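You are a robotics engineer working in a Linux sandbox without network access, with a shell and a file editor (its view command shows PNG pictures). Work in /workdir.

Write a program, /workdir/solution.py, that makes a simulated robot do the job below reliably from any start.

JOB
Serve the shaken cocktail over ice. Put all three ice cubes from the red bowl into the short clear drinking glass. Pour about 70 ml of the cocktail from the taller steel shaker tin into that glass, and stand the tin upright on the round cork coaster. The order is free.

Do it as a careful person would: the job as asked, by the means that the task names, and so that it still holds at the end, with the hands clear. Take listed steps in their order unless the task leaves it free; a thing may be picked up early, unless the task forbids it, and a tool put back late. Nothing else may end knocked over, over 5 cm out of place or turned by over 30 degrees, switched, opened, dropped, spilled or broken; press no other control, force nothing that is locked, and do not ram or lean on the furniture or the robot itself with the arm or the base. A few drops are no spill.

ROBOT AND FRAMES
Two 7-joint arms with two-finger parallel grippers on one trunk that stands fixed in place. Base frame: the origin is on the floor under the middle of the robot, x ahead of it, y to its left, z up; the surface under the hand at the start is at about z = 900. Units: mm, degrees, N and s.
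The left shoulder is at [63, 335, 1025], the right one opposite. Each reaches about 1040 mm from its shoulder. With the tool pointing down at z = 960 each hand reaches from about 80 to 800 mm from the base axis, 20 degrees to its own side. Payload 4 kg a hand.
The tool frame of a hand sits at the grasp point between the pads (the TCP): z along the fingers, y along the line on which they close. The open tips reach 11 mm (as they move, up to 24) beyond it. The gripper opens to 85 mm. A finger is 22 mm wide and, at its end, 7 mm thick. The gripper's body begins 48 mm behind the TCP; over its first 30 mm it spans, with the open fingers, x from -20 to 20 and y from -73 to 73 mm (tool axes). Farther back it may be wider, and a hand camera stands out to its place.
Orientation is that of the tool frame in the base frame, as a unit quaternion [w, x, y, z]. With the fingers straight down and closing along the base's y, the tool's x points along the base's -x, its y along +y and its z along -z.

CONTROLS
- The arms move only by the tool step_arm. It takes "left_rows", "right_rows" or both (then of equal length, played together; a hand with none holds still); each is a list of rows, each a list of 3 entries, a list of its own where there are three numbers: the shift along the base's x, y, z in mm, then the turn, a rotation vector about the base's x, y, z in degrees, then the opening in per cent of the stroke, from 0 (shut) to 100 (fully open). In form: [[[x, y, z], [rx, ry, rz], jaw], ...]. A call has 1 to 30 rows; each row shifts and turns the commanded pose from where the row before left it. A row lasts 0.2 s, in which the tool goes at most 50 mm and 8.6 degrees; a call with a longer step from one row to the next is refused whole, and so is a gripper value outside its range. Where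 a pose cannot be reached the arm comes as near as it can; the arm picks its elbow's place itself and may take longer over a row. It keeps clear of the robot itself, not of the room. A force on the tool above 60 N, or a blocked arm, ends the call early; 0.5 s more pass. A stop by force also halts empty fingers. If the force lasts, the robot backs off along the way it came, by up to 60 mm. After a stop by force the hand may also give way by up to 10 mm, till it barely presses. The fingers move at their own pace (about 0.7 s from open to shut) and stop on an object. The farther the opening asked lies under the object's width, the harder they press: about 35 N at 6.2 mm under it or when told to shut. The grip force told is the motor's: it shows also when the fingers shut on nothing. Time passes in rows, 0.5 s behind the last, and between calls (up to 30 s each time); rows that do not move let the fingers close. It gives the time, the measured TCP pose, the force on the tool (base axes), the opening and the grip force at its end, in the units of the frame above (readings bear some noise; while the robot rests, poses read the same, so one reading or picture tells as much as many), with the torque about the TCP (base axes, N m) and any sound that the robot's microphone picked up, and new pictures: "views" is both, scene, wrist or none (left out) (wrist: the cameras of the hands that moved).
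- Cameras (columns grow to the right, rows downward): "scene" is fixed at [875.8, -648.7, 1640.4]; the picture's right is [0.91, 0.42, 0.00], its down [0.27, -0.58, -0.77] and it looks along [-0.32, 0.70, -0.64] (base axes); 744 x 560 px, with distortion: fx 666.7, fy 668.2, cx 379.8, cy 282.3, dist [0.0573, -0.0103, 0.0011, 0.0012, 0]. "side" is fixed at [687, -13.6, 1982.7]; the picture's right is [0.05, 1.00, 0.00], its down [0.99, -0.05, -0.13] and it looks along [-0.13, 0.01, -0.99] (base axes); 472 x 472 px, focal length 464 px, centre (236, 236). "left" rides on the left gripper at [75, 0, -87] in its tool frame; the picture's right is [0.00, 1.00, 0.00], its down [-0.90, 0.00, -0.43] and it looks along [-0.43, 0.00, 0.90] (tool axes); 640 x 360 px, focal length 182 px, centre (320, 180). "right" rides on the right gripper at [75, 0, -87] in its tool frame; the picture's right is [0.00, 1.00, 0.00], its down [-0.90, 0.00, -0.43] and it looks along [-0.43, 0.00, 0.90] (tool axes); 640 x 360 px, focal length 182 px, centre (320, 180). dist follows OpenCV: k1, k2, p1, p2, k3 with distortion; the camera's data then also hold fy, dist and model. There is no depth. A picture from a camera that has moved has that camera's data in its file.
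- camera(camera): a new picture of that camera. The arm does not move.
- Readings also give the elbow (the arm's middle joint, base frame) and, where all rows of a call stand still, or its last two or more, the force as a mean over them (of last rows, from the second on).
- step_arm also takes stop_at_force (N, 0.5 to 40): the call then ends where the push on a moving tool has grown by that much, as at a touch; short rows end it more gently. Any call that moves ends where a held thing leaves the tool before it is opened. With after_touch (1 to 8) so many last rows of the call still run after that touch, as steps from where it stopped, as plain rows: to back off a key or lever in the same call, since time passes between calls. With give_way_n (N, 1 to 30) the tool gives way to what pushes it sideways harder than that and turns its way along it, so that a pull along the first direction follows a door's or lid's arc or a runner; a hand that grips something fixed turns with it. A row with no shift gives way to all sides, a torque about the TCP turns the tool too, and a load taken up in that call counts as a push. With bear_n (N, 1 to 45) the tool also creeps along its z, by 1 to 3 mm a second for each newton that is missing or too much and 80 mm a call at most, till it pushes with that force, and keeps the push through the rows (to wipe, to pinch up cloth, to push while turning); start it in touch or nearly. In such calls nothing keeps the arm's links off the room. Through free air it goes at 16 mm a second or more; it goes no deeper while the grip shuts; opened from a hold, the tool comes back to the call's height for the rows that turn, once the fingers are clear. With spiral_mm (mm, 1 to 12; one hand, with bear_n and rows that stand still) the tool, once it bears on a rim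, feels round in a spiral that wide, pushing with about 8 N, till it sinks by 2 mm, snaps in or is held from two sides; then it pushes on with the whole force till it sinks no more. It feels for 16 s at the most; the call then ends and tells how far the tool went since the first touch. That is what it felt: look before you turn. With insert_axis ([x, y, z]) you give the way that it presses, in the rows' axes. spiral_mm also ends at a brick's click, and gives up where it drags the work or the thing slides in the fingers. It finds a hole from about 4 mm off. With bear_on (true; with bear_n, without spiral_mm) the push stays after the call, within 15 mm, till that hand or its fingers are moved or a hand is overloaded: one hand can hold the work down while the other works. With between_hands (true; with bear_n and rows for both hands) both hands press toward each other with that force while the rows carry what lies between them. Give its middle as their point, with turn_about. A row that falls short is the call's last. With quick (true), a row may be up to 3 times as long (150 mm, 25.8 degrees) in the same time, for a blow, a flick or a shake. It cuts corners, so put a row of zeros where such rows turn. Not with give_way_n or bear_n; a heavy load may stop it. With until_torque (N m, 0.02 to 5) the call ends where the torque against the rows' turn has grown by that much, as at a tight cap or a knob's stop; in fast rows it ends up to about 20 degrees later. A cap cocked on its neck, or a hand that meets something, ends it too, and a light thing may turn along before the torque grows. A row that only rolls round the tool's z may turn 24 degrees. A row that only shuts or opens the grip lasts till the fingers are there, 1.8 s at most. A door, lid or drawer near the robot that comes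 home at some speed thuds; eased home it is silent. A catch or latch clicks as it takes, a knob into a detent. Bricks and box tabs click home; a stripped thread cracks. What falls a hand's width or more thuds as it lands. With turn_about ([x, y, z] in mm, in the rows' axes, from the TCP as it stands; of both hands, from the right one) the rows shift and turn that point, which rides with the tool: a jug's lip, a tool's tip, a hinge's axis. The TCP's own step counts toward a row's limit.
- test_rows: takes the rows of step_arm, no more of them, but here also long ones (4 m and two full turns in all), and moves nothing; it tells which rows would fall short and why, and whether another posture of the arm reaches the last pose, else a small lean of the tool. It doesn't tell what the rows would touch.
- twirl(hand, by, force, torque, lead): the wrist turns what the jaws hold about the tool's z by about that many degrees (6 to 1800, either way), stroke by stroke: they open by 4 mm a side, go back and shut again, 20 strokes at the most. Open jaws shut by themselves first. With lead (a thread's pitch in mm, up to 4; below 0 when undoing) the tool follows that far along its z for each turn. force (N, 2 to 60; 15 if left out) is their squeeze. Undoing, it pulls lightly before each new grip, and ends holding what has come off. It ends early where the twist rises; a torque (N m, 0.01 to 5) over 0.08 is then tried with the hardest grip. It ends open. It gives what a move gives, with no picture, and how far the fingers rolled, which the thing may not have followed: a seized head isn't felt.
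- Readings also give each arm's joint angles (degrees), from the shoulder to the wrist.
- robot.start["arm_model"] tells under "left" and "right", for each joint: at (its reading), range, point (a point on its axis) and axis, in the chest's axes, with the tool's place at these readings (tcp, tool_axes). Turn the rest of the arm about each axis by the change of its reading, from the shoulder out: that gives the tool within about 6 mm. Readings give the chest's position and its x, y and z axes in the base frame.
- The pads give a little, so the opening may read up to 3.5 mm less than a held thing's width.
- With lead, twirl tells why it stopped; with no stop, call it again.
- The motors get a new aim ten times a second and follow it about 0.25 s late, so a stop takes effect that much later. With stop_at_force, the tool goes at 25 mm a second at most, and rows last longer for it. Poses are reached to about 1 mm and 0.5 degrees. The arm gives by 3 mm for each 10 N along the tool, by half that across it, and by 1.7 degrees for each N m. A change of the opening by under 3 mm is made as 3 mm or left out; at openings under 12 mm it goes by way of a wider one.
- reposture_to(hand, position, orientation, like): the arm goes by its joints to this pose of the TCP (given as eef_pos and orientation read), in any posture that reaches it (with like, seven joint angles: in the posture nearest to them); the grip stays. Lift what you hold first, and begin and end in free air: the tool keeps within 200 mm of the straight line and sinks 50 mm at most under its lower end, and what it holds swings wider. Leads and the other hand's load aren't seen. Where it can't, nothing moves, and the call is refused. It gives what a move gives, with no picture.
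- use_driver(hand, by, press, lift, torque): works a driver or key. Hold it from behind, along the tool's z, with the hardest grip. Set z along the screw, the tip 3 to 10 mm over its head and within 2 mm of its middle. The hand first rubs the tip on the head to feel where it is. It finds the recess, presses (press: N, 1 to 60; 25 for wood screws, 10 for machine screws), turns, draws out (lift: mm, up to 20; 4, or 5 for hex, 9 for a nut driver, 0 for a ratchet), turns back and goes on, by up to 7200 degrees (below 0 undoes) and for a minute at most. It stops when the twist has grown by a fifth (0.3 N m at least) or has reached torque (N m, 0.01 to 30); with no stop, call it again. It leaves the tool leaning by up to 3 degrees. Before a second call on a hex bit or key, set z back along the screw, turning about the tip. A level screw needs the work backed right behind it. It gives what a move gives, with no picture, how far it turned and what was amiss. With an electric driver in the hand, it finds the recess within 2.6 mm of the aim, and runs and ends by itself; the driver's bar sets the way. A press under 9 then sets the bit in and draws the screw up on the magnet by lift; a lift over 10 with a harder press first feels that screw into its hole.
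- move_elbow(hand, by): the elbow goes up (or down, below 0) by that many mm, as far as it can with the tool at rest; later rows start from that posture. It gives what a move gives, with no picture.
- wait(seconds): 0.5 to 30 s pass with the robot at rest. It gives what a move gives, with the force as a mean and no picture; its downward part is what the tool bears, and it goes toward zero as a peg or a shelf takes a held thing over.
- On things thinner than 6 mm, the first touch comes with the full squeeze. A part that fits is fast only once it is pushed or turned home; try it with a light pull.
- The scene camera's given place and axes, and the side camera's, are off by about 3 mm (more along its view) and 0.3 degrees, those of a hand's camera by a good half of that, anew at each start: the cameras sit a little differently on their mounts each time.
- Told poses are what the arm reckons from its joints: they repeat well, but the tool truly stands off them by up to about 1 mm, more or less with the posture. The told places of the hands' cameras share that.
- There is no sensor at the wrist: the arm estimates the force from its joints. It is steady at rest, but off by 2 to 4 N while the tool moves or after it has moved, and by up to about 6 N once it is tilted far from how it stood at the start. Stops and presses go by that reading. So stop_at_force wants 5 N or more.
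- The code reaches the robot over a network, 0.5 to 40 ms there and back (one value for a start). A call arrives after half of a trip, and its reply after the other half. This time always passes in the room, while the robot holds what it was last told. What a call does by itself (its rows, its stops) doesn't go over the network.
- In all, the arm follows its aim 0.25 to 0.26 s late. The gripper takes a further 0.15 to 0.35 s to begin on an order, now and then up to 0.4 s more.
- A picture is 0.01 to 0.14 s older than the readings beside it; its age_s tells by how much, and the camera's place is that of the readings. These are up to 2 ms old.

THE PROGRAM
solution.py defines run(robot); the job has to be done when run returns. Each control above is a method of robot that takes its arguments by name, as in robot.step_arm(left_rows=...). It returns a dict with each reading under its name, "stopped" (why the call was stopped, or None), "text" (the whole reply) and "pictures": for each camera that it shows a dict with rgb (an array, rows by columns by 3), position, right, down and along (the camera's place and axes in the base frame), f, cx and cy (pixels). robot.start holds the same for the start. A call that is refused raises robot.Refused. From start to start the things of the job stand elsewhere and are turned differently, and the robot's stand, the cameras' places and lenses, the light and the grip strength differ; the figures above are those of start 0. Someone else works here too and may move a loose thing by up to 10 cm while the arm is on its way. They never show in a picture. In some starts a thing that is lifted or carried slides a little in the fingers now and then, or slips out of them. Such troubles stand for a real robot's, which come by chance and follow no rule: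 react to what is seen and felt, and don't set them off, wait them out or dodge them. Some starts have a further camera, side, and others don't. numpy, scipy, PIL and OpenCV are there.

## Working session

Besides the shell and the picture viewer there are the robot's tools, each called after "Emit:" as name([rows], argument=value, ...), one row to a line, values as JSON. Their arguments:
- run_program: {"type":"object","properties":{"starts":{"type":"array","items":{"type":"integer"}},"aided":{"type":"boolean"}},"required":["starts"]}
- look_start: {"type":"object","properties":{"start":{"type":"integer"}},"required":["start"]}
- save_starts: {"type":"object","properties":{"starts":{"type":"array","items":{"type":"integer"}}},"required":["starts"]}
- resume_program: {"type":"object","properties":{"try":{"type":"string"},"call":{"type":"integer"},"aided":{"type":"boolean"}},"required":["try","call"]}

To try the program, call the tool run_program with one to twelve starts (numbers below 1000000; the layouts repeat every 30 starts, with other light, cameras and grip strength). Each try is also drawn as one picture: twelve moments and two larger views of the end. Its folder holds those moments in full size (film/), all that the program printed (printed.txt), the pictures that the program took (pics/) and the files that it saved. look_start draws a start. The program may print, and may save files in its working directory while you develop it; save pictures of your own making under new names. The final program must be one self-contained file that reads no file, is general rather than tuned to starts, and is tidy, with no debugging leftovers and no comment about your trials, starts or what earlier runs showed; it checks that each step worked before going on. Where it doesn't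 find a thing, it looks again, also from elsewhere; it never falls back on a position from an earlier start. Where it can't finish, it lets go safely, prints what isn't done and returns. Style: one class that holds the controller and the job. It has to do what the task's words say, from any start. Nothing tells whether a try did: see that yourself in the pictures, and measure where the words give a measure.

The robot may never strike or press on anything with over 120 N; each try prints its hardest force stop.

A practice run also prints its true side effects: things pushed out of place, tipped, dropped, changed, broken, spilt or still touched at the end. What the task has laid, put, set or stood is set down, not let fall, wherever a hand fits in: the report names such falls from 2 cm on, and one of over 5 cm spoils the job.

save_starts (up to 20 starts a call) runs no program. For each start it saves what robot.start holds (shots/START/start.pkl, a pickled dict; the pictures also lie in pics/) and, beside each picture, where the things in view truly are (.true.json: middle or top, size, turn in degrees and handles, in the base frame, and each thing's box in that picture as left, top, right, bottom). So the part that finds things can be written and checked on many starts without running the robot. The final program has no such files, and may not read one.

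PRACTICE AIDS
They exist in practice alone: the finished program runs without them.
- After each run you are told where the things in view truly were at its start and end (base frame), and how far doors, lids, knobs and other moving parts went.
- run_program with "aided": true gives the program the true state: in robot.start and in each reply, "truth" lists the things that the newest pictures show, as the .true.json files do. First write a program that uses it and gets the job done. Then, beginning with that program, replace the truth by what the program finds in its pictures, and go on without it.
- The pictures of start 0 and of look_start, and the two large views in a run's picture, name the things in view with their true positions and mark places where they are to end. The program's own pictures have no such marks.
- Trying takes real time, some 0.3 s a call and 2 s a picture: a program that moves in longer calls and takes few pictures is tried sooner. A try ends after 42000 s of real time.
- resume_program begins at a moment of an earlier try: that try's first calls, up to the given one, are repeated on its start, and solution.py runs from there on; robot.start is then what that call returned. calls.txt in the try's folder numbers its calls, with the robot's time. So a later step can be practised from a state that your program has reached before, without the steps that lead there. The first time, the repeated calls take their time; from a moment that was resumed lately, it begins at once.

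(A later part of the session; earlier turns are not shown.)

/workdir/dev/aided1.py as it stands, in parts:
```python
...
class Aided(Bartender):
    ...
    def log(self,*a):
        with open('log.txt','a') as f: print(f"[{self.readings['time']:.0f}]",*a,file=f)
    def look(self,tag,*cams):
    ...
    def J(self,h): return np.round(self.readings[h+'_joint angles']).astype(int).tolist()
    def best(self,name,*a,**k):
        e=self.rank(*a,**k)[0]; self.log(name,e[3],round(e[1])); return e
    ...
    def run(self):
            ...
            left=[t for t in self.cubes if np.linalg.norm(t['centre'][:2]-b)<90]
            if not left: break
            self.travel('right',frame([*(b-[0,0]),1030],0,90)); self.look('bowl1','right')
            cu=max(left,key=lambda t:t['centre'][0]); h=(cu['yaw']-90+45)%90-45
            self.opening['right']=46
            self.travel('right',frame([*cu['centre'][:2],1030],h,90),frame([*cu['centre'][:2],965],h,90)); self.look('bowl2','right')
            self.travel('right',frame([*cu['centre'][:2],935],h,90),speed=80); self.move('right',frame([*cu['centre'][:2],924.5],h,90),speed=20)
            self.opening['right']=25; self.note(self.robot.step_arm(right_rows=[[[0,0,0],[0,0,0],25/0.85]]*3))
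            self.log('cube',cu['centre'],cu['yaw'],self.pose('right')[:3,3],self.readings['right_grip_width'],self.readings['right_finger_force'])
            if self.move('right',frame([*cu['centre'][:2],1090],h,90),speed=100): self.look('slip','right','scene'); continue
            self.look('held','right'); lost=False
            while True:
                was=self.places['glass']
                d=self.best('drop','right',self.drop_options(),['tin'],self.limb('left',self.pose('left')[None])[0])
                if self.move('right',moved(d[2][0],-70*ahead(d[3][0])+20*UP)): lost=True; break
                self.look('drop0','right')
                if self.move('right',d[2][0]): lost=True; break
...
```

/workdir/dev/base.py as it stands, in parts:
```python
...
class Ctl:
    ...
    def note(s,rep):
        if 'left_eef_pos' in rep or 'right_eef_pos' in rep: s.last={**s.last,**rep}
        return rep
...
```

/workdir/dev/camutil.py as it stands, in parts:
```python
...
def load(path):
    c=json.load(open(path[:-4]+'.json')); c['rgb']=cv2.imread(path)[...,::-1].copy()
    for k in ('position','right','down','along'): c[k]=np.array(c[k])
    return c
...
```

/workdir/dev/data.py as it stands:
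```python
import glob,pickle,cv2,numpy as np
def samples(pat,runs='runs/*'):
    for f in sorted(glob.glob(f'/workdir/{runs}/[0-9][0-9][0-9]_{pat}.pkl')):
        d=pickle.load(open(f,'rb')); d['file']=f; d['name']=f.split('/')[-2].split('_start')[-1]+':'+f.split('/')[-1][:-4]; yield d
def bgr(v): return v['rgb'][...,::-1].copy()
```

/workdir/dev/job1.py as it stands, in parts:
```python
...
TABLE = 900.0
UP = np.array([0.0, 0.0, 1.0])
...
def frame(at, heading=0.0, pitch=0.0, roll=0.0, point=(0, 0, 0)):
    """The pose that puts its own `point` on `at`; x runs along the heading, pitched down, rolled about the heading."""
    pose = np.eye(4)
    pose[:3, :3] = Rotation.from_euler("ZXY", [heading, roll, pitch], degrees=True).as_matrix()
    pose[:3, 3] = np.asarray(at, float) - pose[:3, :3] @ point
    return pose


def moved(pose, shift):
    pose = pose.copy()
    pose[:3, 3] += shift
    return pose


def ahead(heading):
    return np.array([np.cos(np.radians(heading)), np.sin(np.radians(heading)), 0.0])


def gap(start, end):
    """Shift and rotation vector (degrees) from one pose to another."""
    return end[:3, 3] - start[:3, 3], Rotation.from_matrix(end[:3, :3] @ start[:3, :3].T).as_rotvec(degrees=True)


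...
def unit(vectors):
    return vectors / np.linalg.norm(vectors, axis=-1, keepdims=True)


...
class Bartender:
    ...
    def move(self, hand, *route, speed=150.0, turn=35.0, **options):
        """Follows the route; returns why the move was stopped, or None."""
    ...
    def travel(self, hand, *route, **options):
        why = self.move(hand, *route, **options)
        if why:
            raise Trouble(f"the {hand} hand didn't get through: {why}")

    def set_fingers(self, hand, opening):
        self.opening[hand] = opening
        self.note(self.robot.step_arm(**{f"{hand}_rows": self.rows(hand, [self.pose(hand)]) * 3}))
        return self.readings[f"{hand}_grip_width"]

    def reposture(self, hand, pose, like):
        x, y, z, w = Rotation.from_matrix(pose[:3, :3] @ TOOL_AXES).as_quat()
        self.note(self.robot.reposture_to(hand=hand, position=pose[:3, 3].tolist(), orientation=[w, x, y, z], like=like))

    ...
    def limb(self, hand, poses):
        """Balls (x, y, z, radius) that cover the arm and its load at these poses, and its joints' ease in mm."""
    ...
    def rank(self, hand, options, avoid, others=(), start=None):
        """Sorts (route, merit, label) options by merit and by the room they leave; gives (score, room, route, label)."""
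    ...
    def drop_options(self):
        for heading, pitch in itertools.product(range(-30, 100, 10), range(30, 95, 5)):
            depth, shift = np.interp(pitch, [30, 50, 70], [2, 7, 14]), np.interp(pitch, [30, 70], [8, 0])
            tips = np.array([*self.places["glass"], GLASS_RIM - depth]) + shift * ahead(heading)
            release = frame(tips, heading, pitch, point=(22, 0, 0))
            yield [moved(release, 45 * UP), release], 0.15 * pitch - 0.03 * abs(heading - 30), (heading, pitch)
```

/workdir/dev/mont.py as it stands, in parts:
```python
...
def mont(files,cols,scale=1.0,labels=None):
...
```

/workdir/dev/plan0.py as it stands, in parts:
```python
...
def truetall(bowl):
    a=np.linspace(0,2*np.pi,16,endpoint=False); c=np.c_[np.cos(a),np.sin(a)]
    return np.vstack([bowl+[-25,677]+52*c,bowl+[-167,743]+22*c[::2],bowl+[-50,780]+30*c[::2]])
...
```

View /workdir/start0/pics/000_scene.png

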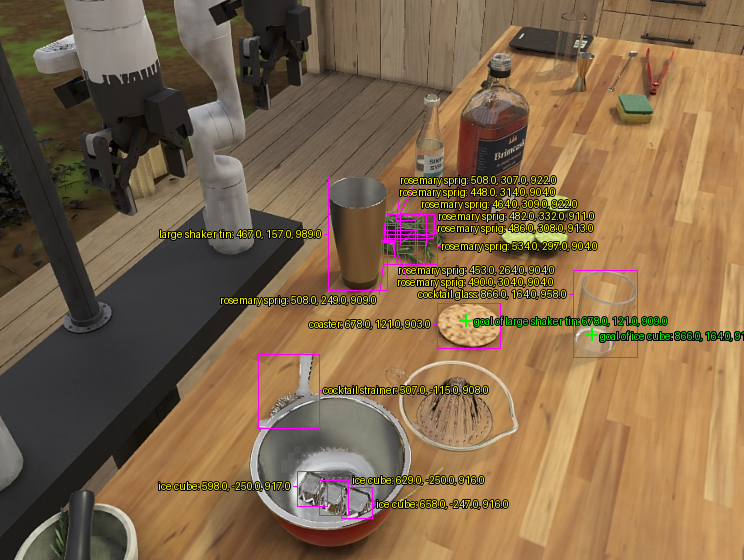

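```bash
cd /workdir; cat dev/mont.py dev/camutil.py dev/layouts.py; ls runs/011_start1 runs/011_start24; python -c "
import sys; sys.path.insert(0,'dev')
from data import *; from mont import mont
ims=[];lab=[]
for d in samples('bowl[012]','runs/011_start1'):
    ims.append(bgr(d['pictures']['right'])); lab.append(d['name'])
cv2.imwrite('view/a.png',mont(ims[:9],3,1,lab))
"
```

```text
import sys,cv2,numpy as np
def mont(files,cols,scale=1.0,labels=None):
    ims=[cv2.imread(f) if isinstance(f,str) else f for f in files]
    ims=[cv2.resize(i,None,fx=scale,fy=scale,interpolation=cv2.INTER_AREA if scale<1 else cv2.INTER_CUBIC) for i in ims]
    h=max(i.shape[0] for i in ims);w=max(i.shape[1] for i in ims)
    rows=(len(ims)+cols-1)//cols
    out=np.zeros((rows*h,cols*w,3),np.uint8)
    for k,i in enumerate(ims):
        r,c=divmod(k,cols); out[r*h:r*h+i.shape[0],c*w:c*w+i.shape[1]]=i
        if labels: cv2.putText(out,str(labels[k]),(c*w+5,r*h+20),0,0.6,(0,255,255),2)
    return out
if __name__=='__main__':
    cv2.imwrite(sys.argv[1],mont(sys.argv[4:],int(sys.argv[2]),float(sys.argv[3]),[f.split('/')[-1][:-4] for f in sys.argv[4:]]))
import numpy as np,cv2,json,pickle
def proj(c,P):
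    P=np.asarray(P,float)-np.asarray(c['position']); z=P@np.asarray(c['along'])
    x=P@np.asarray(c['right'])/z; y=P@np.asarray(c['down'])/z
    if 'dist' in c:
        k1,k2,p1,p2,k3=c['dist']; r2=x*x+y*y; s=1+r2*(k1+r2*(k2+r2*k3))
        x,y=x*s+2*p1*x*y+p2*(r2+2*x*x),y*s+p1*(r2+2*y*y)+2*p2*x*y
    return np.stack([c['f']*x+c['cx'],c.get('fy',c['f'])*y+c['cy']],-1)
def load(path):
    c=json.load(open(path[:-4]+'.json')); c['rgb']=cv2.imread(path)[...,::-1].copy()
    for k in ('position','right','down','along'): c[k]=np.array(c[k])
    return c
def plane(c,o,u,v,nu,nv):
    U,V=np.meshgrid(np.arange(nu),np.arange(nv))
    P=np.asarray(o,float)+U[...,None]*np.asarray(u,float)+V[...,None]*np.asarray(v,float)
    q=proj(c,P).astype(np.float32)
    return cv2.remap(c['rgb'],q[...,0]-0.5,q[...,1]-0.5,cv2.INTER_CUBIC)
def circle(x,y,z,r,n=72):
    a=np.linspace(0,2*np.pi,n,endpoint=False); return np.stack([x+r*np.cos(a),y+r*np.sin(a),np.full(n,z)],1)
def crop(c,P,half,k):
    q=proj(c,P); x0,y0=int(q[0]-half),int(q[1]-half)
    M=np.array([[k,0,-k*x0+(k-1)/2],[0,k,-k*y0+(k-1)/2]],float)
    im=cv2.warpAffine(c['rgb'][...,::-1].copy(),M,(int(2*half*k),int(2*half*k)),flags=cv2.INTER_CUBIC)
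    def draw(P,col,off=0.5):
        for u in (proj(c,P)-off)@M[:,:2].T+M[:,2]: cv2.circle(im,(int(u[0]*16),int(u[1]*16)),16,col,-1,cv2.LINE_AA,4)
    return im,draw
def pk(path):
    return list(pickle.load(open(path,'rb'))['pictures'].values())[0]
import json,glob,numpy as np
def layout(s):
    th={}
    for f in glob.glob(f'/workdir/shots/{s}/pics/*.true.json'):
        for t in json.load(open(f))['things']: th.setdefault(t['name'],set()).add(tuple(t['centre']))
    cubes=np.array(sorted(th['ice cube']))
    g=lambda n: np.array(list(th[n])[0][:2])
    return dict(tin=g('large shaker tin'),glass=g('cocktail glass'),coaster=g('coaster'),bowl=cubes[0][:2]+[30,3],cubes=cubes)
runs/011_start1:
001_survey.pkl
002_tin0.pkl
003_tin1.pkl
004_tin2.pkl
005_tin3.pkl
006_lifted.pkl
007_glass0.pkl
008_glass1.pkl
009_glass0.pkl
010_glass1.pkl
011_glass2.pkl
012_glass3.pkl
013_level.pkl
014_level.pkl
015_level.pkl
016_level.pkl
017_level.pkl
018_level.pkl
019_level.pkl
020_level.pkl
021_poured.pkl
022_poured0.pkl
023_coaster0.pkl
024_coaster1.pkl
025_coaster2.pkl
026_placed.pkl
027_bowl0.pkl
028_bowl1.pkl
029_bowl2.pkl
030_held.pkl
031_slip.pkl
032_bowl0.pkl
033_bowl1.pkl
034_bowl2.pkl
035_slip.pkl
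036_bowl0.pkl
037_bowl1.pkl
038_bowl2.pkl
calls.txt
film
film.png
log.txt
pics
printed.txt
solution.py

runs/011_start24:
001_survey.pkl
002_tin0.pkl
003_tin1.pkl
004_tin2.pkl
005_tin3.pkl
006_lifted.pkl
007_glass0.pkl
008_glass1.pkl
009_glass2.pkl
010_glass3.pkl
011_level.pkl
012_level.pkl
013_level.pkl
014_level.pkl
015_level.pkl
016_level.pkl
017_level.pkl
018_level.pkl
019_poured.pkl
020_poured0.pkl
021_coaster0.pkl
022_coaster1.pkl
023_coaster2.pkl
024_placed.pkl
025_bowl0.pkl
026_bowl1.pkl
027_bowl2.pkl
028_held.pkl
029_slip.pkl
030_bowl0.pkl
031_bowl1.pkl
032_bowl2.pkl
033_held.pkl
034_drop0.pkl
035_drop1.pkl
036_dropped.pkl
037_bowl0.pkl
038_bowl1.pkl
039_bowl2.pkl
040_held.pkl
041_drop0.pkl
042_drop1.pkl
043_dropped.pkl
044_bowl0.pkl
045_end.pkl
calls.txt
film
film.png
log.txt
pics
printed.txt
solution.py
```

View /workdir/view/a.png

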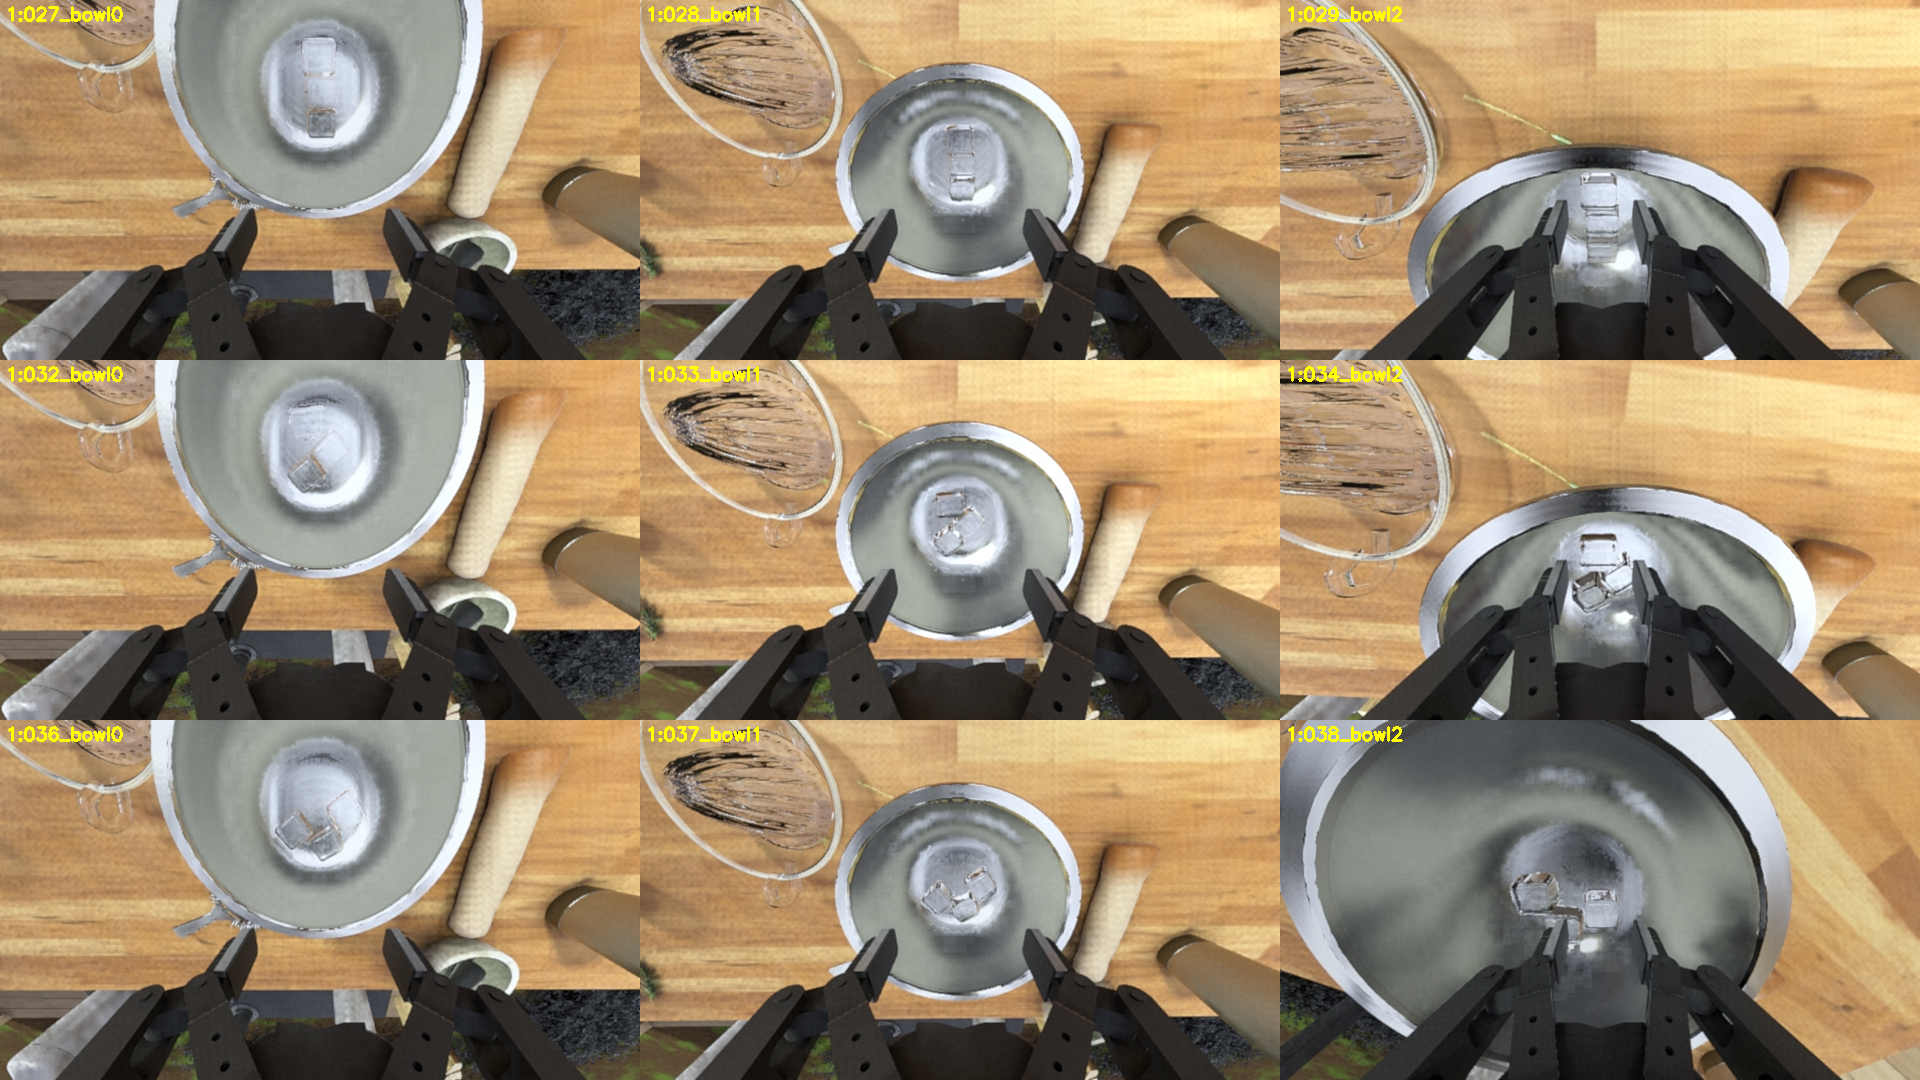

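```bash
cd /workdir; python -c "
import sys; sys.path.insert(0,'dev')
from data import *; from mont import mont
for d in list(samples('slip','runs/011_start24'))+list(samples('end','runs/011_start24'))+list(samples('bowl2','runs/011_start1'))[2:]:
    for c in d['cubes']: print(d['name'],c)
for d in samples('survey','runs/011_start24'):
    print([t for t in d['truth'] if 'bowl' in t['name']][:1]); print(sorted({t['name'] for t in d['truth']}))
ims=[];lab=[]
for t in ('poured','drop0','drop1','dropped'):
  for d in samples(t,'runs/011_start7'):
    ims.append(bgr(d['pictures']['right'])); lab.append(d['name'])
cv2.imwrite('view/a.png',mont([ims[i] for i in (0,1,2,3,4,9)],3,1,[lab[i] for i in (0,1,2,3,4,9)]))
"; cat runs/011_start24/log.txt | tail -22; cat dev/plan0.py | head -20
```

```text
24:029_slip {'name': 'ice cube', 'centre': [628.0, -300.0, 916.0], 'size': [32.0, 28.0, 24.0], 'yaw': 90.0, 'tilt': 0, 'foot_top_z': [904.0, 928.0]}
24:029_slip {'name': 'ice cube', 'centre': [807.0, -254.0, 919.0], 'size': [32.0, 29.0, 24.0], 'yaw': -86.0, 'tilt': 124, 'foot_top_z': [896.0, 941.0]}
24:029_slip {'name': 'ice cube', 'centre': [599.0, -301.0, 917.0], 'size': [32.0, 29.0, 25.0], 'yaw': 91.0, 'tilt': 0, 'foot_top_z': [904.0, 929.0]}
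24:029_slip {'name': 'ice cube', 'centre': [801.0, -264.0, 917.0], 'size': [32.0, 29.0, 24.0], 'yaw': -73.0, 'tilt': 103, 'foot_top_z': [900.0, 934.0]}
24:029_slip {'name': 'ice cube', 'centre': [797.0, -271.0, 915.0], 'size': [32.0, 29.0, 24.0], 'yaw': -65.0, 'tilt': 87, 'foot_top_z': [900.0, 931.0]}
24:045_end {'name': 'ice cube', 'centre': [763.0, -315.0, 914.0], 'size': [32.0, 29.0, 24.0], 'yaw': 17.0, 'tilt': 95, 'foot_top_z': [898.0, 929.0]}
24:045_end {'name': 'ice cube', 'centre': [860.0, -119.0, 942.0], 'size': [32.0, 29.0, 25.0], 'yaw': 128.0, 'tilt': 46, 'foot_top_z': [921.0, 962.0]}
1:038_bowl2 {'name': 'ice cube', 'centre': [498.0, -255.0, 916.0], 'size': [32.0, 28.0, 24.0], 'yaw': -61.0, 'tilt': 0, 'foot_top_z': [904.0, 928.0]}
1:038_bowl2 {'name': 'ice cube', 'centre': [528.0, -273.0, 916.0], 'size': [32.0, 29.0, 24.0], 'yaw': -145.0, 'tilt': 0, 'foot_top_z': [904.0, 928.0]}
1:038_bowl2 {'name': 'ice cube', 'centre': [511.0, -221.0, 917.0], 'size': [32.0, 29.0, 25.0], 'yaw': 129.0, 'tilt': 0, 'foot_top_z': [904.0, 929.0]}
[{'name': 'red ice bowl', 'centre': [628.0, -297.0, 948.0], 'size': [185.0, 185.0, 97.0], 'yaw': 90.0, 'tilt': 0, 'foot_top_z': [900.0, 997.0]}]
['coaster', 'cocktail glass', 'cocktail strainer', 'ice cube', 'large shaker tin', 'red ice bowl', 'rosemary sprig']
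[26] width 80.7 [71, 36, -3, 110, -115, -85, 32] [1.4, -0.2, 1.5]
[28] width 79.9 [1.5, -0.4, -4.3]
[28] pour -5 77 (60, 25, 125, 1055) 52
[47] glass2 tin in hand [ 0.9 -0.8 91.3] 44 79.5
[49] [41, 61, 9, 56, -86, -47, 126] [-3, 51, 21, 60, -85, 76, 104]
[80] [(68.0, 0, 0.01), (70.0, 0, 0.03), (72.0, 0, 0.01), (74.0, 0, 0.01), (76.0, 1, 0.1), (78.0, 11, 0.19), (80.0, 30, 0.18), (81.8, 70, 0.17)] [44, 64, 12, 52, -84, -51, 142] 79.5
[85] final (np.float64(66.08255978034974), np.float32(0.19181125))
[87] place (10, 0) 57
[87] watch (60, 25, 310, 1130) 100
[96] STOP stopped in row 12 (left hand): the force on the tool changed by as much as was asked; the commanded pose now lies on the row's line, as far along as t
[100] down [ 0.3 -0.2 -2.2] [1.8, -1.2, 1.5] [31, 46, 8, 86, -66, -34, 43]
[109] [52, -9, -18, 112, -112, -84, 77] [9, 29, 20, 88, -83, 66, 107]
[121] cube [658.0, -297.0, 916.0] 90.0 [ 658.7 -297.8  927.3] 31.8 24.7
[124] drop (30, 50) 36
[124] STOP stopped in row 8 (right hand): the held thing left the tool; the commanded pose is now the measured one
[136] cube [628.0, -300.0, 916.0] 90.0 [ 628.4 -299.2  927.4] 31.4 25.1
[139] drop (30, 45) 61
[145] [18, 48, 22, 54, -48, 43, 46] 31.4
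[158] cube [598.0, -301.0, 917.0] 91.0 [ 598.7 -301.7  927.5] 31.4 25.1
[160] drop (30, 45) 65
[165] [19, 49, 24, 54, -50, 44, 46] 31.4
[174] [[763.0, -315.0, 914.0], [860.0, -119.0, 942.0]] {'tin': array([838., 144.]), 'glass': array([ 869., -112.]), 'coaster': array([837., 145.]), 'bowl': array([ 628., -297.])}
import sys,time; sys.path.insert(0,'/workdir/dev')
from job1 import *
import pickle; from layouts import layout
import kin
class R: pass
def truetall(bowl):
    a=np.linspace(0,2*np.pi,16,endpoint=False); c=np.c_[np.cos(a),np.sin(a)]
    return np.vstack([bowl+[-25,677]+52*c,bowl+[-167,743]+22*c[::2],bowl+[-50,780]+30*c[::2]])
if __name__=='__main__':
  rng=np.random.default_rng(int(sys.argv[1]))
  for s in range(30):
    r=R(); r.start=pickle.load(open(f'/workdir/shots/{s}/start.pkl','rb')); b=Bartender(r); L=layout(s)
    b.places={k:L[k] for k in ('tin','glass','coaster','bowl')}; b.tall=truetall(L['bowl'])
    t=time.time()
    g=b.rank('left',b.grasp_options(),['glass','bowl'],start=frame((430,120,1230),25,10))[0]
    b.grip=frame((-7,0,GRIP_HEIGHT),pitch=20)
    lift=moved(g[2][-1],150*UP)
    P=b.rank('left',b.pour_options(),['bowl'],start=lift)
    best=None
    for p in P[:8]:
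```

View /workdir/view/a.png

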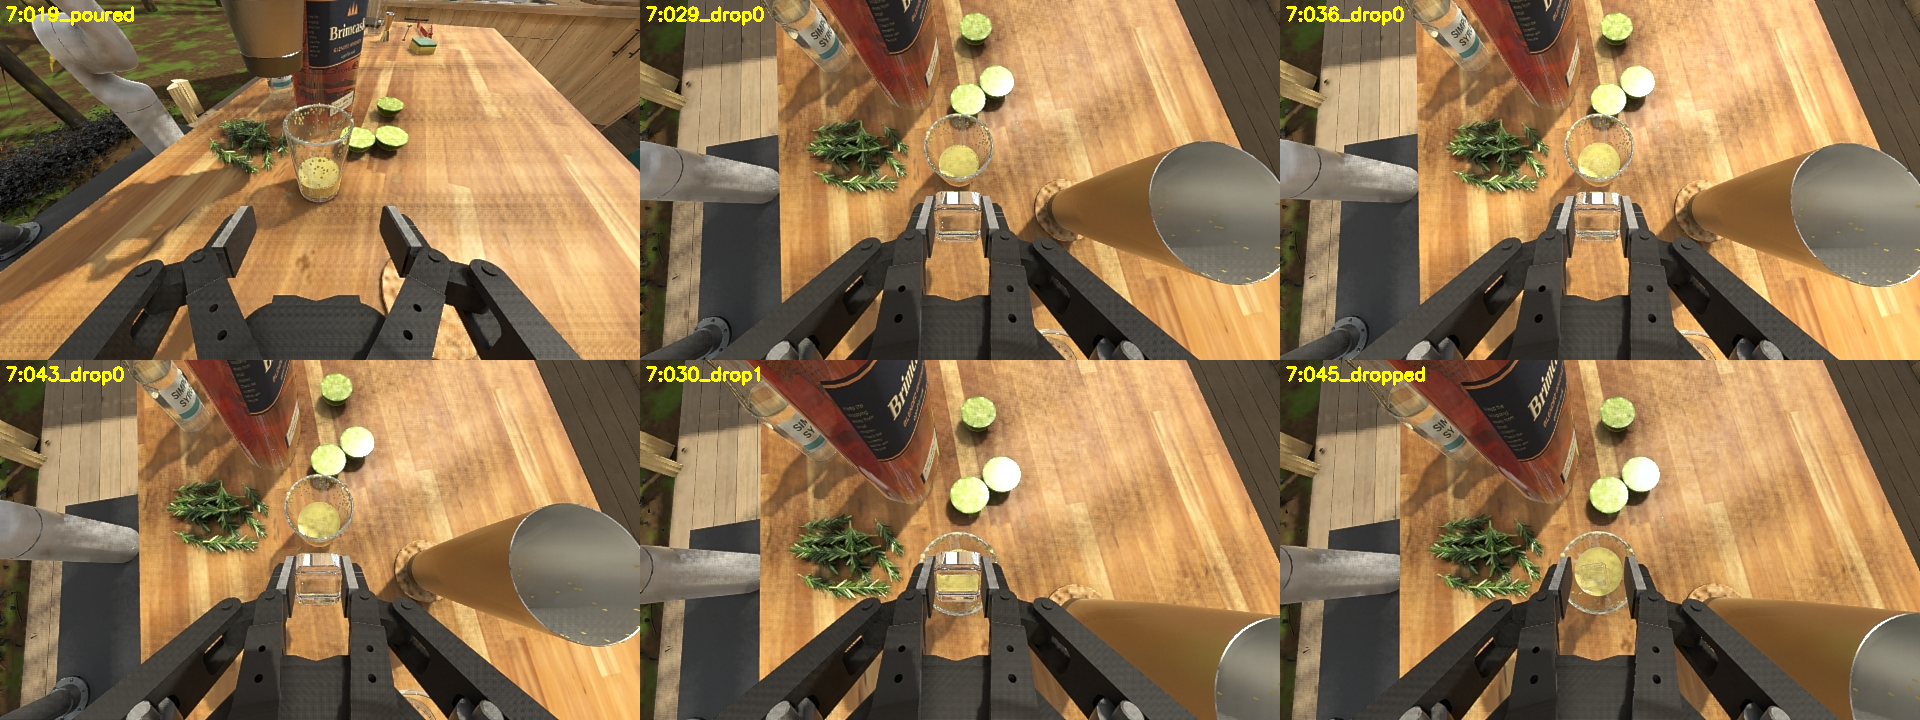

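```bash
cd /workdir; cat > dev/job2.py <<'EOF'
from job1 import *
CAMERA = np.array([-87.0, 0.0, 75.0])
BOWL_RIM, BOWL_FLOOR = TABLE + 97, TABLE + 4
CUBE = 31.0


def claw(opening):
    """Points in the hand's frame: those that the finger ends sweep as they shut, and those outside links and camera."""
    reach, side = np.interp(opening, [32, 46, 66, 85], [12.3, 10.8, 6.8, 0]), opening / 2
    ends = [(x, y, z) for x in (23, 11, -1) for y in np.linspace(CUBE / 2, side + 7, 4) for z in (-11, 0, 11)]
    outline = np.array([(reach + 11, side + 7, 11), (reach - 26, side + 12, 11), (reach - 40, side + 32, 14), (1.15 * reach - 87, 68, 14), (-100, 60, 20)])
    links = [(x, y, way * z) for x, y, z in np.linspace(outline[:-1], outline[1:], 5).reshape(-1, 3) for way in (1, -1)]
    camera = [(x, y, z) for x, z in ((-74, 88), (-84, 58), (-100, 98)) for y in (0, 22)]
    return [np.vstack([points, np.multiply(points, (1, -1, 1))]) for points in (ends, links + camera)]


class Bartender2(Bartender):
    def in_bowl(self, place):
        return np.linalg.norm(place[:2] - self.places["bowl"]) < 70

    def bowl_room(self, points, inside):
        radius = np.linalg.norm(points[..., :2] - self.places["bowl"], axis=-1)
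        wall = 45 + 38 * np.sqrt(1 - np.clip((BOWL_RIM - points[..., 2]) / 93, 0, 1) ** 2)
        above = points[..., 2] - BOWL_RIM
        if inside:
            return np.maximum(wall + 4 - radius, above).min(-1)
        return np.maximum(radius - wall - 10, above).min(-1)

    def pick_options(self, cube, cubes):
        """Ways to take a cube (x, y, yaw) with room to the bowl and to the other cubes."""
        inside = self.in_bowl(cube)
        floor = BOWL_FLOOR if inside else TABLE
        headings = [heading for heading in cube[2] % 90 + np.arange(-180, 181, 90) if -80 < heading < 135]
        pitches = (100, 90, 80, 70) if inside else (90, 75, 60, 50, 40, 32)
        options = []
        for heading, pitch, aside, slide in itertools.product(headings, pitches, (0, -6, 6, -12, 12), (0, -5, 5)):
            lean, opening = np.radians(pitch), 44 + 2 * abs(aside)
            height = 1 + 11 * abs(np.cos(lean))
            tips = np.array([*cube[:2], floor + height]) + (slide + np.interp(pitch, [32, 75, 90], [10, 3, 0])) * ahead(heading) + aside * ahead(heading + 90)
            pose = frame(tips, heading, pitch, point=(23, 0, 0))
            ends, outside = (points @ pose[:3, :3].T + pose[:3, 3] for points in claw(opening))
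            rooms = [self.bowl_room(outside, inside)]
            for other in cubes:
                if other is not cube:
                    offset = (ends[:, :2] - other[:2]) @ [1, 1j] * np.exp(-1j * np.radians(other[2]))
                    rooms.append(np.max([np.abs(offset.real) - CUBE / 2, np.abs(offset.imag) - CUBE / 2, ends[:, 2] - floor - 24], axis=0).min())
            merit = -20 * np.exp(-np.maximum(rooms, -15) / 3).sum() - 0.6 * abs(aside) - 0.8 * abs(slide) - 0.2 * abs(pitch - 90) - 0.04 * abs(heading - 20)
            near = moved(pose, 32 * UP) if inside else moved(pose, -45 * pose[:3, 0])
            options.append(([moved(near, (1045 - near[2, 3]) * UP), near, pose], merit, (cube, opening, (round(heading), pitch, aside, slide, np.round(rooms, 1).tolist()))))
        return options

    def peek_options(self, target, bearing):
        """Poses from which the right hand's camera sees a spot on the counter from this side."""
        for heading, pitch, (away, height) in itertools.product(range(-45, 91, 45), (90, 70, 50, 30), ((95, 1120), (110, 1170), (130, 1260))):
            eye = np.array([*target, height]) + away * ahead(bearing)
            pose = frame(eye, heading, pitch, point=CAMERA)
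            forward, _, up = unit(np.array([*target, TABLE + 24]) - eye) @ pose[:3, :3]
            if -22 < np.degrees(np.arctan2(up, forward)) < 8:
                yield [pose], -0.25 * (height - 1120) - 0.1 * abs(pitch - 90) - 0.05 * abs(heading), (heading, pitch, height)
EOF
cat > dev/pick0.py <<'EOF'
import sys,time; sys.path.insert(0,'/workdir/dev')
from job2 import *
import pickle
class R: pass
r=R(); r.start=pickle.load(open('/workdir/shots/0/start.pkl','rb')); b=Bartender2(r); b.places['bowl']=np.array([628.,-250])
rng=np.random.default_rng(0)
def corners(c,h=15): return c[0]+1j*c[1]+h*np.array([1+1j,1-1j,-1-1j,-1+1j])*np.exp(1j*np.radians(c[2]))
def overlap(a,c):
    for p,q in((a,c),(c,a)):
        o=(corners(q)-p[0]-1j*p[1])*np.exp(-1j*np.radians(p[2]))
        if o.real.min()>15 or o.real.max()<-15 or o.imag.min()>15 or o.imag.max()<-15: return False
    return True
def show(C):
    t=time.time(); O=sorted([o for c in C for o in b.pick_options(c,C)],key=lambda o:-o[1]); o=O[0]
    print(np.round(o[2][0]-[628,-250,0]),round(o[1]),o[2][2],round(time.time()-t,2))
row=[np.array([628.+d,-250,90]) for d in (30,0,-30)]
show(row);show(row[1:]);show(row[2:]);show(row[:1]);show(row[:2]);show([row[0],row[2]])
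for k in range(25):
    C=[]
    while len(C)<3:
        c=np.r_[rng.uniform(-35,35,2),rng.uniform(0,90)]
        if np.abs(corners(c)).max()<52 and not any(overlap(c,d) for d in C): C.append(c)
        elif rng.random()<0.01: C=[]
    show([c+[628,-250,0] for c in C])
for bearing in (0,90,180,-90):
    print(bearing,[ (round(e[0]),round(e[1]),e[3]) for e in b.rank('right',b.peek_options(b.places['bowl'],bearing),['bowl'],start=frame((450,-200,1220),25,45))[:3]])
EOF
python dev/pick0.py
```

```text
[-30.   0.  90.] -10 (0, 90, 0, 0, [6.0, 33.5, 3.5]) 0.08
[ 0.  0. 90.] -9 (0, 80, 0, 5, [15.0, 6.5]) 0.05
[-30.   0.  90.] -3 (0, 100, 0, 0, [10.1]) 0.02
[30.  0. 90.] -3 (0, 80, 0, 0, [10.6]) 0.02
[ 0.  0. 90.] -9 (0, 80, 0, -5, [11.1, 6.7]) 0.05
[30.  0. 90.] -3 (0, 80, 0, 0, [10.6, 31.5]) 0.05
[-4. 30.  4.] -17 (94, 80, 0, 5, [5.0, 23.5, 4.6]) 0.08
[26. -2. 82.] -10 (-8, 80, 0, 5, [8.7, 22.9, 6.7]) 0.09
[  2. -19.  70.] -13 (70, 90, 0, -5, [5.3, 8.4, 6.7]) 0.1
[  7. -22.  11.] -17 (101, 90, 0, -5, [5.3, 3.6, 16.6]) 0.09
[  0. -22.  27.] -8 (-63, 90, 0, 0, [5.0, 11.6, 9.6]) 0.11
[-33.   4.  77.] -12 (-13, 100, 0, 0, [7.4, 3.3, 13.1]) 0.1
[12. 16. 51.] -6 (51, 80, 0, 0, [15.6, 8.2, 8.3]) 0.09
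[ 24. -15.  47.] -8 (-43, 90, 0, 0, [5.0, 21.7, 7.1]) 0.1
[ 30. -12.  53.] -14 (-37, 80, 0, 0, [4.6, 24.4, 4.2]) 0.09
[-18. -19.  56.] -13 (56, 90, -6, 0, [7.9, 3.7, 10.8]) 0.1
[-31.   4.   2.] -10 (2, 90, 0, 0, [3.2, 19.3, 7.0]) 0.08
[-5.  9. 14.] -20 (-76, 90, 0, -5, [10.4, 18.3, 1.6]) 0.09
[ 7. 18. 16.] -15 (106, 80, 0, 5, [6.7, 5.6, 10.4]) 0.09
[-16. -23.   9.] -61 (9, 90, 12, -5, [0.1, -1.2, 13.1]) 0.08
[-1. 26. 89.] -9 (89, 90, 0, 0, [5.0, 8.2, 9.0]) 0.08
[ 4. 27. 62.] -15 (62, 80, 0, 0, [8.2, 14.4, 2.3]) 0.08
[ 26. -19.  65.] -13 (-25, 90, 6, 0, [4.5, 8.1, 8.0]) 0.08
[-32.   5.  72.] -22 (-18, 90, 6, 0, [4.6, 13.7, 1.3]) 0.09
[ 22. -18.  44.] -19 (-46, 80, 0, 5, [6.3, 20.9, 2.6]) 0.1
[-23.   3.   6.] -9 (6, 90, 0, 0, [5.3, 6.9, 5.3]) 0.08
[  0. -23.  83.] -6 (83, 90, 0, 0, [7.4, 7.6, 12.1]) 0.09
[-12.  31.  18.] -10 (108, 80, 0, 0, [6.8, 24.2, 6.2]) 0.12
[-10.  25.  34.] -9 (-56, 90, 0, 0, [5.3, 5.6, 24.4]) 0.13
[ 15. -27.  50.] -13 (-40, 80, 0, 0, [4.4, 12.6, 5.4]) 0.09
[21. 23. 50.] -7 (50, 80, 0, 0, [8.9, 5.8, 16.4]) 0.09
0 [(-9, 25, (45, 90, 1120)), (-10, 25, (-45, 90, 1120)), (-24, 18, (45, 90, 1170))]
90 [(-6, 25, (0, 90, 1120)), (-8, 25, (45, 90, 1120)), (-13, 75, (0, 90, 1170))]
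180 [(-4, 39, (0, 70, 1120)), (-10, 25, (90, 90, 1120)), (-15, 80, (0, 70, 1170))]
-90 [(-6, 25, (0, 90, 1120)), (-8, 25, (-45, 90, 1120)), (-9, 38, (90, 70, 1120))]
```

```bash
cd /workdir; sed -i 's/if -22 < np.degrees/if -28 < np.degrees/' dev/job2.py; cat > dev/aided2.py <<'EOF'
from aided1 import *
from job2 import *
class Scatter(Aided,Bartender2):
    def true_cubes(self):
        out=[]
        for t in self.cubes:
            if not any(np.linalg.norm(np.array(t['centre'][:2])-o[:2])<12 for o in out) and np.linalg.norm(t['centre'][:2]-self.places['glass'])>30: out.append(np.array([*t['centre'][:2],t['yaw']]))
        return out
    def take(self,truth,tag):
        super().take(truth,tag)
        for t in truth:
            if t['name']=='red ice bowl':
                p=np.array(t['centre'][:2])
                if 'bowl' in self.places and np.linalg.norm(p-self.places['bowl'])>1.5: self.log(tag,'bowl moved',p-self.places['bowl'])
                self.places['bowl']=p; break
    def peeks(self,tag,target):
        for bearing in (90,180,-90,0):
            e=self.rank('right',self.peek_options(target,bearing),['bowl','glass','tin'])[0]
            if e[1]<8: self.log('skip',bearing,e[1]); continue
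            if self.move('right',*e[2]): self.log('peek failed',e[3],self.J('right'))
            self.look(tag,'right')
    def pick(self,cubes,wanted):
        O=sorted([o for c in wanted for o in self.pick_options(c,cubes)],key=lambda o:-o[1])
        if self.in_bowl(wanted[0]): O=O[:20]
        _,room,route,(cube,opening,info)=self.rank('right',O,['glass','tin'])[0]
        self.log('pick',cube-[*self.places['bowl'],0],info,round(room))
        self.opening['right']=opening
        self.travel('right',moved(route[0],25*UP),route[0]); self.travel('right',route[1],speed=80); self.look('pre','right')
        why=self.move('right',route[2],speed=25,stop_at_force=14)
        self.log('down',gap(route[2],self.pose('right'))[0].round(1),self.readings['right_ft_force'],self.J('right'))
        w=self.set_fingers('right',22); self.log('width',w,self.readings['right_finger_force'],self.readings['right_ft_force'])
        return route,info
    def run(self):
        rng=np.random.default_rng(int(self.robot.start['left_eef_pos'][0]*10))
        self.rel=np.array([0,0,89.]); self.take(self.robot.start['truth'],'start')
        self.places['bowl']=np.array(min(t['centre'] for t in self.cubes)[:2])+[30,3]; self.tall=truetall(self.places['bowl'])
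        S=frame((450,-200,1220),25,45)
        self.reposture('right',S,[15,-15,0,105,-10,50,15])
        self.reposture('left',frame((400,200,1260),20,20),[52,-9,-18,112,-112,-84,77])
        self.look('survey','scene','side','left','right')
        for k in range(6):
            self.opening['right']=85
            self.peeks('peek',self.places['bowl']); b=self.places['bowl']
            self.travel('right',frame([*b,1040],-50,90))
            for h in (-50,20,90): self.travel('right',frame([*b,985],h,90)); self.look('dip','right')
            self.travel('right',frame([*b,1045],90,90))
            cubes=[c for c in self.true_cubes() if self.in_bowl(c)]
            if not cubes: break
            route,info=self.pick(cubes,cubes)
            if k<4:
                self.move('right',route[1],frame([*(b+rng.uniform(-14,14,2)),990],info[0],90),speed=100)
                self.move('right',frame([*(b+rng.uniform(-40,40,2)),rng.uniform(1010,1050)],rng.uniform(-40,90),rng.uniform(60,90)),speed=100)
                self.set_fingers('right',60); self.move('right',moved(self.pose('right'),40*UP)); continue
            self.move('right',route[1],route[0],speed=100)
            while True:
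                p=b+rng.uniform([-150,-50],[300,400])
                if p[0]>430 and p[0]<900 and all(np.linalg.norm(p-q)>r for q,r in ((b,140),(b+[75,186],110),(self.places['tin'],200),(self.places['glass'],120))): break
            self.move('right',frame([*p,1045],20,60)); self.set_fingers('right',85); self.log('let fall at',p)
            self.travel('right',S); self.look('lookout','scene','side','left','right')
            out=[c for c in self.true_cubes() if not self.in_bowl(c)]; self.log(self.cubes)
            if not out: continue
            self.peeks('near',out[0][:2]); out=[c for c in self.true_cubes() if not self.in_bowl(c)]
            self.travel('right',moved(self.pose('right'),(0,0,max(0,1100-self.pose('right')[2,3]))))
            route,info=self.pick(out,out); self.move('right',route[1],route[0],speed=100); self.look('held','right')
            d=self.best('drop','right',self.drop_options(),['tin'],self.limb('left',self.pose('left')[None])[0])
            self.move('right',d[2][0]); self.look('drop1','right'); self.move('right',d[2][1],speed=50); self.log(self.readings['right_grip_width'])
            self.set_fingers('right',38); self.travel('right',d[2][0],speed=80); self.look('dropped','right')
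            self.travel('right',moved(d[2][0],60*UP),S); self.set_fingers('right',85); self.look('survey2','scene','side','left','right')
EOF
cat > solution.py <<'EOF'
import sys; sys.path.insert(0,'/workdir/dev')
from aided2 import *
def run(robot):
    a=Scatter(robot)
    try: a.run()
    except Trouble as e: print('TROUBLE',e,a.pose('right')[:3,3],a.J('right'))
EOF
python -c "import solution"
```

```text
(no output)
```

Emit:
run_program(starts=[38,5], aided=true)

```text
start 38: the program ran to its end; ended at 225 s after 164 calls; force stops 0; side effects: juicer was pushed out of place; ice bowl was pushed out of place; picture: runs/012_start38/film.png
truly, at the start (base frame, mm): ice cube middle [629.0, -300.0, 916.0], turned 90.0 degrees; cocktail glass middle [647.0, 137.0, 958.0], turned -150.0 degrees; ice cube middle [658.0, -297.0, 916.0], turned 90.0 degrees; ice cube middle [598.0, -300.0, 917.0], turned 90.0 degrees; large shaker tin middle [509.0, 83.0, 989.0], turned -97.0 degrees; coaster middle [820.0, 111.0, 903.0], turned 31.0 degrees; rosemary sprig middle [453.0, 214.0, 904.0], turned -30.0 degrees; rosemary sprig middle [464.0, 259.0, 922.0], turned 166.0 degrees; rosemary sprig middle [508.0, 199.0, 909.0], turned -11.0 degrees; rosemary sprig middle [448.0, 264.0, 904.0], turned -53.0 degrees; rosemary sprig middle [508.0, 257.0, 922.0], turned -100.0 degrees; rosemary sprig middle [486.0, 258.0, 913.0], turned 175.0 degrees; cocktail strainer middle [507.0, -165.0, 908.0], turned 116.0 degrees; rosemary sprig middle [490.0, 254.0, 904.0], turned -54.0 degrees; rosemary sprig middle [482.0, 282.0, 911.0], turned 174.0 degrees; rosemary sprig middle [534.0, 247.0, 904.0], turned -55.0 degrees
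truly, at the end (base frame, mm): ice cube middle [606.0, -57.0, 916.0], turned -52.0 degrees; cocktail glass middle [647.0, 137.0, 958.0], turned -150.0 degrees; ice cube middle [627.0, -96.0, 916.0], turned -24.0 degrees; ice cube middle [648.0, -68.0, 917.0], turned 17.0 degrees; large shaker tin middle [509.0, 83.0, 989.0], turned -97.0 degrees; coaster middle [820.0, 111.0, 903.0], turned 31.0 degrees; cocktail strainer middle [499.0, -162.0, 908.0], turned 117.0 degrees; red ice bowl middle [623.0, -83.0, 948.0], turned 15.0 degrees; twist-off cap middle [562.0, 478.0, 1124.0], turned 74.0 degrees; rosemary sprig middle [464.0, 259.0, 922.0], turned 166.0 degrees; rosemary sprig middle [508.0, 257.0, 922.0], turned -100.0 degrees; rosemary sprig middle [453.0, 214.0, 904.0], turned -30.0 degrees; whiskey bottle middle [603.0, 380.0, 1058.0], turned 68.0 degrees; rosemary sprig middle [486.0, 258.0, 913.0], turned 175.0 degrees; rosemary sprig middle [448.0, 264.0, 904.0], turned -53.0 degrees; rosemary sprig middle [482.0, 282.0, 911.0], turned 174.0 degrees

start 5: the program ran to its end; ended at 198 s after 140 calls; force stops 0; side effects: none; picture: runs/012_start5/film.png
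truly, at the start (base frame, mm): ice cube middle [579.0, -300.0, 916.0], turned 90.0 degrees; cocktail glass middle [788.0, 148.0, 958.0], turned 156.0 degrees; ice cube middle [608.0, -297.0, 916.0], turned 90.0 degrees; ice cube middle [548.0, -300.0, 917.0], turned 90.0 degrees; large shaker tin middle [406.0, 46.0, 989.0], turned 123.0 degrees; coaster middle [592.0, 98.0, 903.0], turned 67.0 degrees; rosemary sprig middle [414.0, 259.0, 922.0], turned 166.0 degrees; rosemary sprig middle [403.0, 214.0, 904.0], turned -30.0 degrees; rosemary sprig middle [458.0, 199.0, 909.0], turned -11.0 degrees; rosemary sprig middle [458.0, 257.0, 922.0], turned -100.0 degrees; rosemary sprig middle [436.0, 258.0, 913.0], turned 175.0 degrees; rosemary sprig middle [398.0, 264.0, 904.0], turned -53.0 degrees; cocktail strainer middle [457.0, -166.0, 908.0], turned 116.0 degrees; rosemary sprig middle [440.0, 254.0, 904.0], turned -54.0 degrees; rosemary sprig middle [432.0, 282.0, 911.0], turned 174.0 degrees; rosemary sprig middle [484.0, 247.0, 904.0], turned -55.0 degrees
truly, at the end (base frame, mm): ice cube middle [802.0, 19.0, 912.0], turned -161.0 degrees; cocktail glass middle [788.0, 148.0, 958.0], turned 156.0 degrees; ice cube middle [606.0, -292.0, 916.0], turned 133.0 degrees; ice cube middle [589.0, -323.0, 917.0], turned -113.0 degrees; large shaker tin middle [406.0, 46.0, 989.0], turned 123.0 degrees; coaster middle [592.0, 98.0, 903.0], turned 67.0 degrees; glass citrus juicer middle [653.0, -110.0, 941.0], turned 174.0 degrees; stripped rosemary stalk middle [665.0, -235.0, 901.0], turned -115.0 degrees; red ice bowl middle [578.0, -297.0, 948.0], turned 90.0 degrees; twist-off cap middle [512.0, 478.0, 1124.0], turned 74.0 degrees; whiskey bottle middle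 [553.0, 380.0, 1058.0], turned 68.0 degrees; rosemary sprig middle [414.0, 259.0, 922.0], turned 166.0 degrees; rosemary sprig middle [458.0, 257.0, 922.0], turned -100.0 degrees; rosemary sprig middle [436.0, 258.0, 913.0], turned 175.0 degrees; rosemary sprig middle [403.0, 214.0, 904.0], turned -30.0 degrees; rosemary sprig middle [458.0, 199.0, 909.0], turned -11.0 degrees
TROUBLE the right hand didn't get through: it fell short [ 760.   -76.6 1088.5] [23, 61, -25, 2, 32, 98, -21]
```

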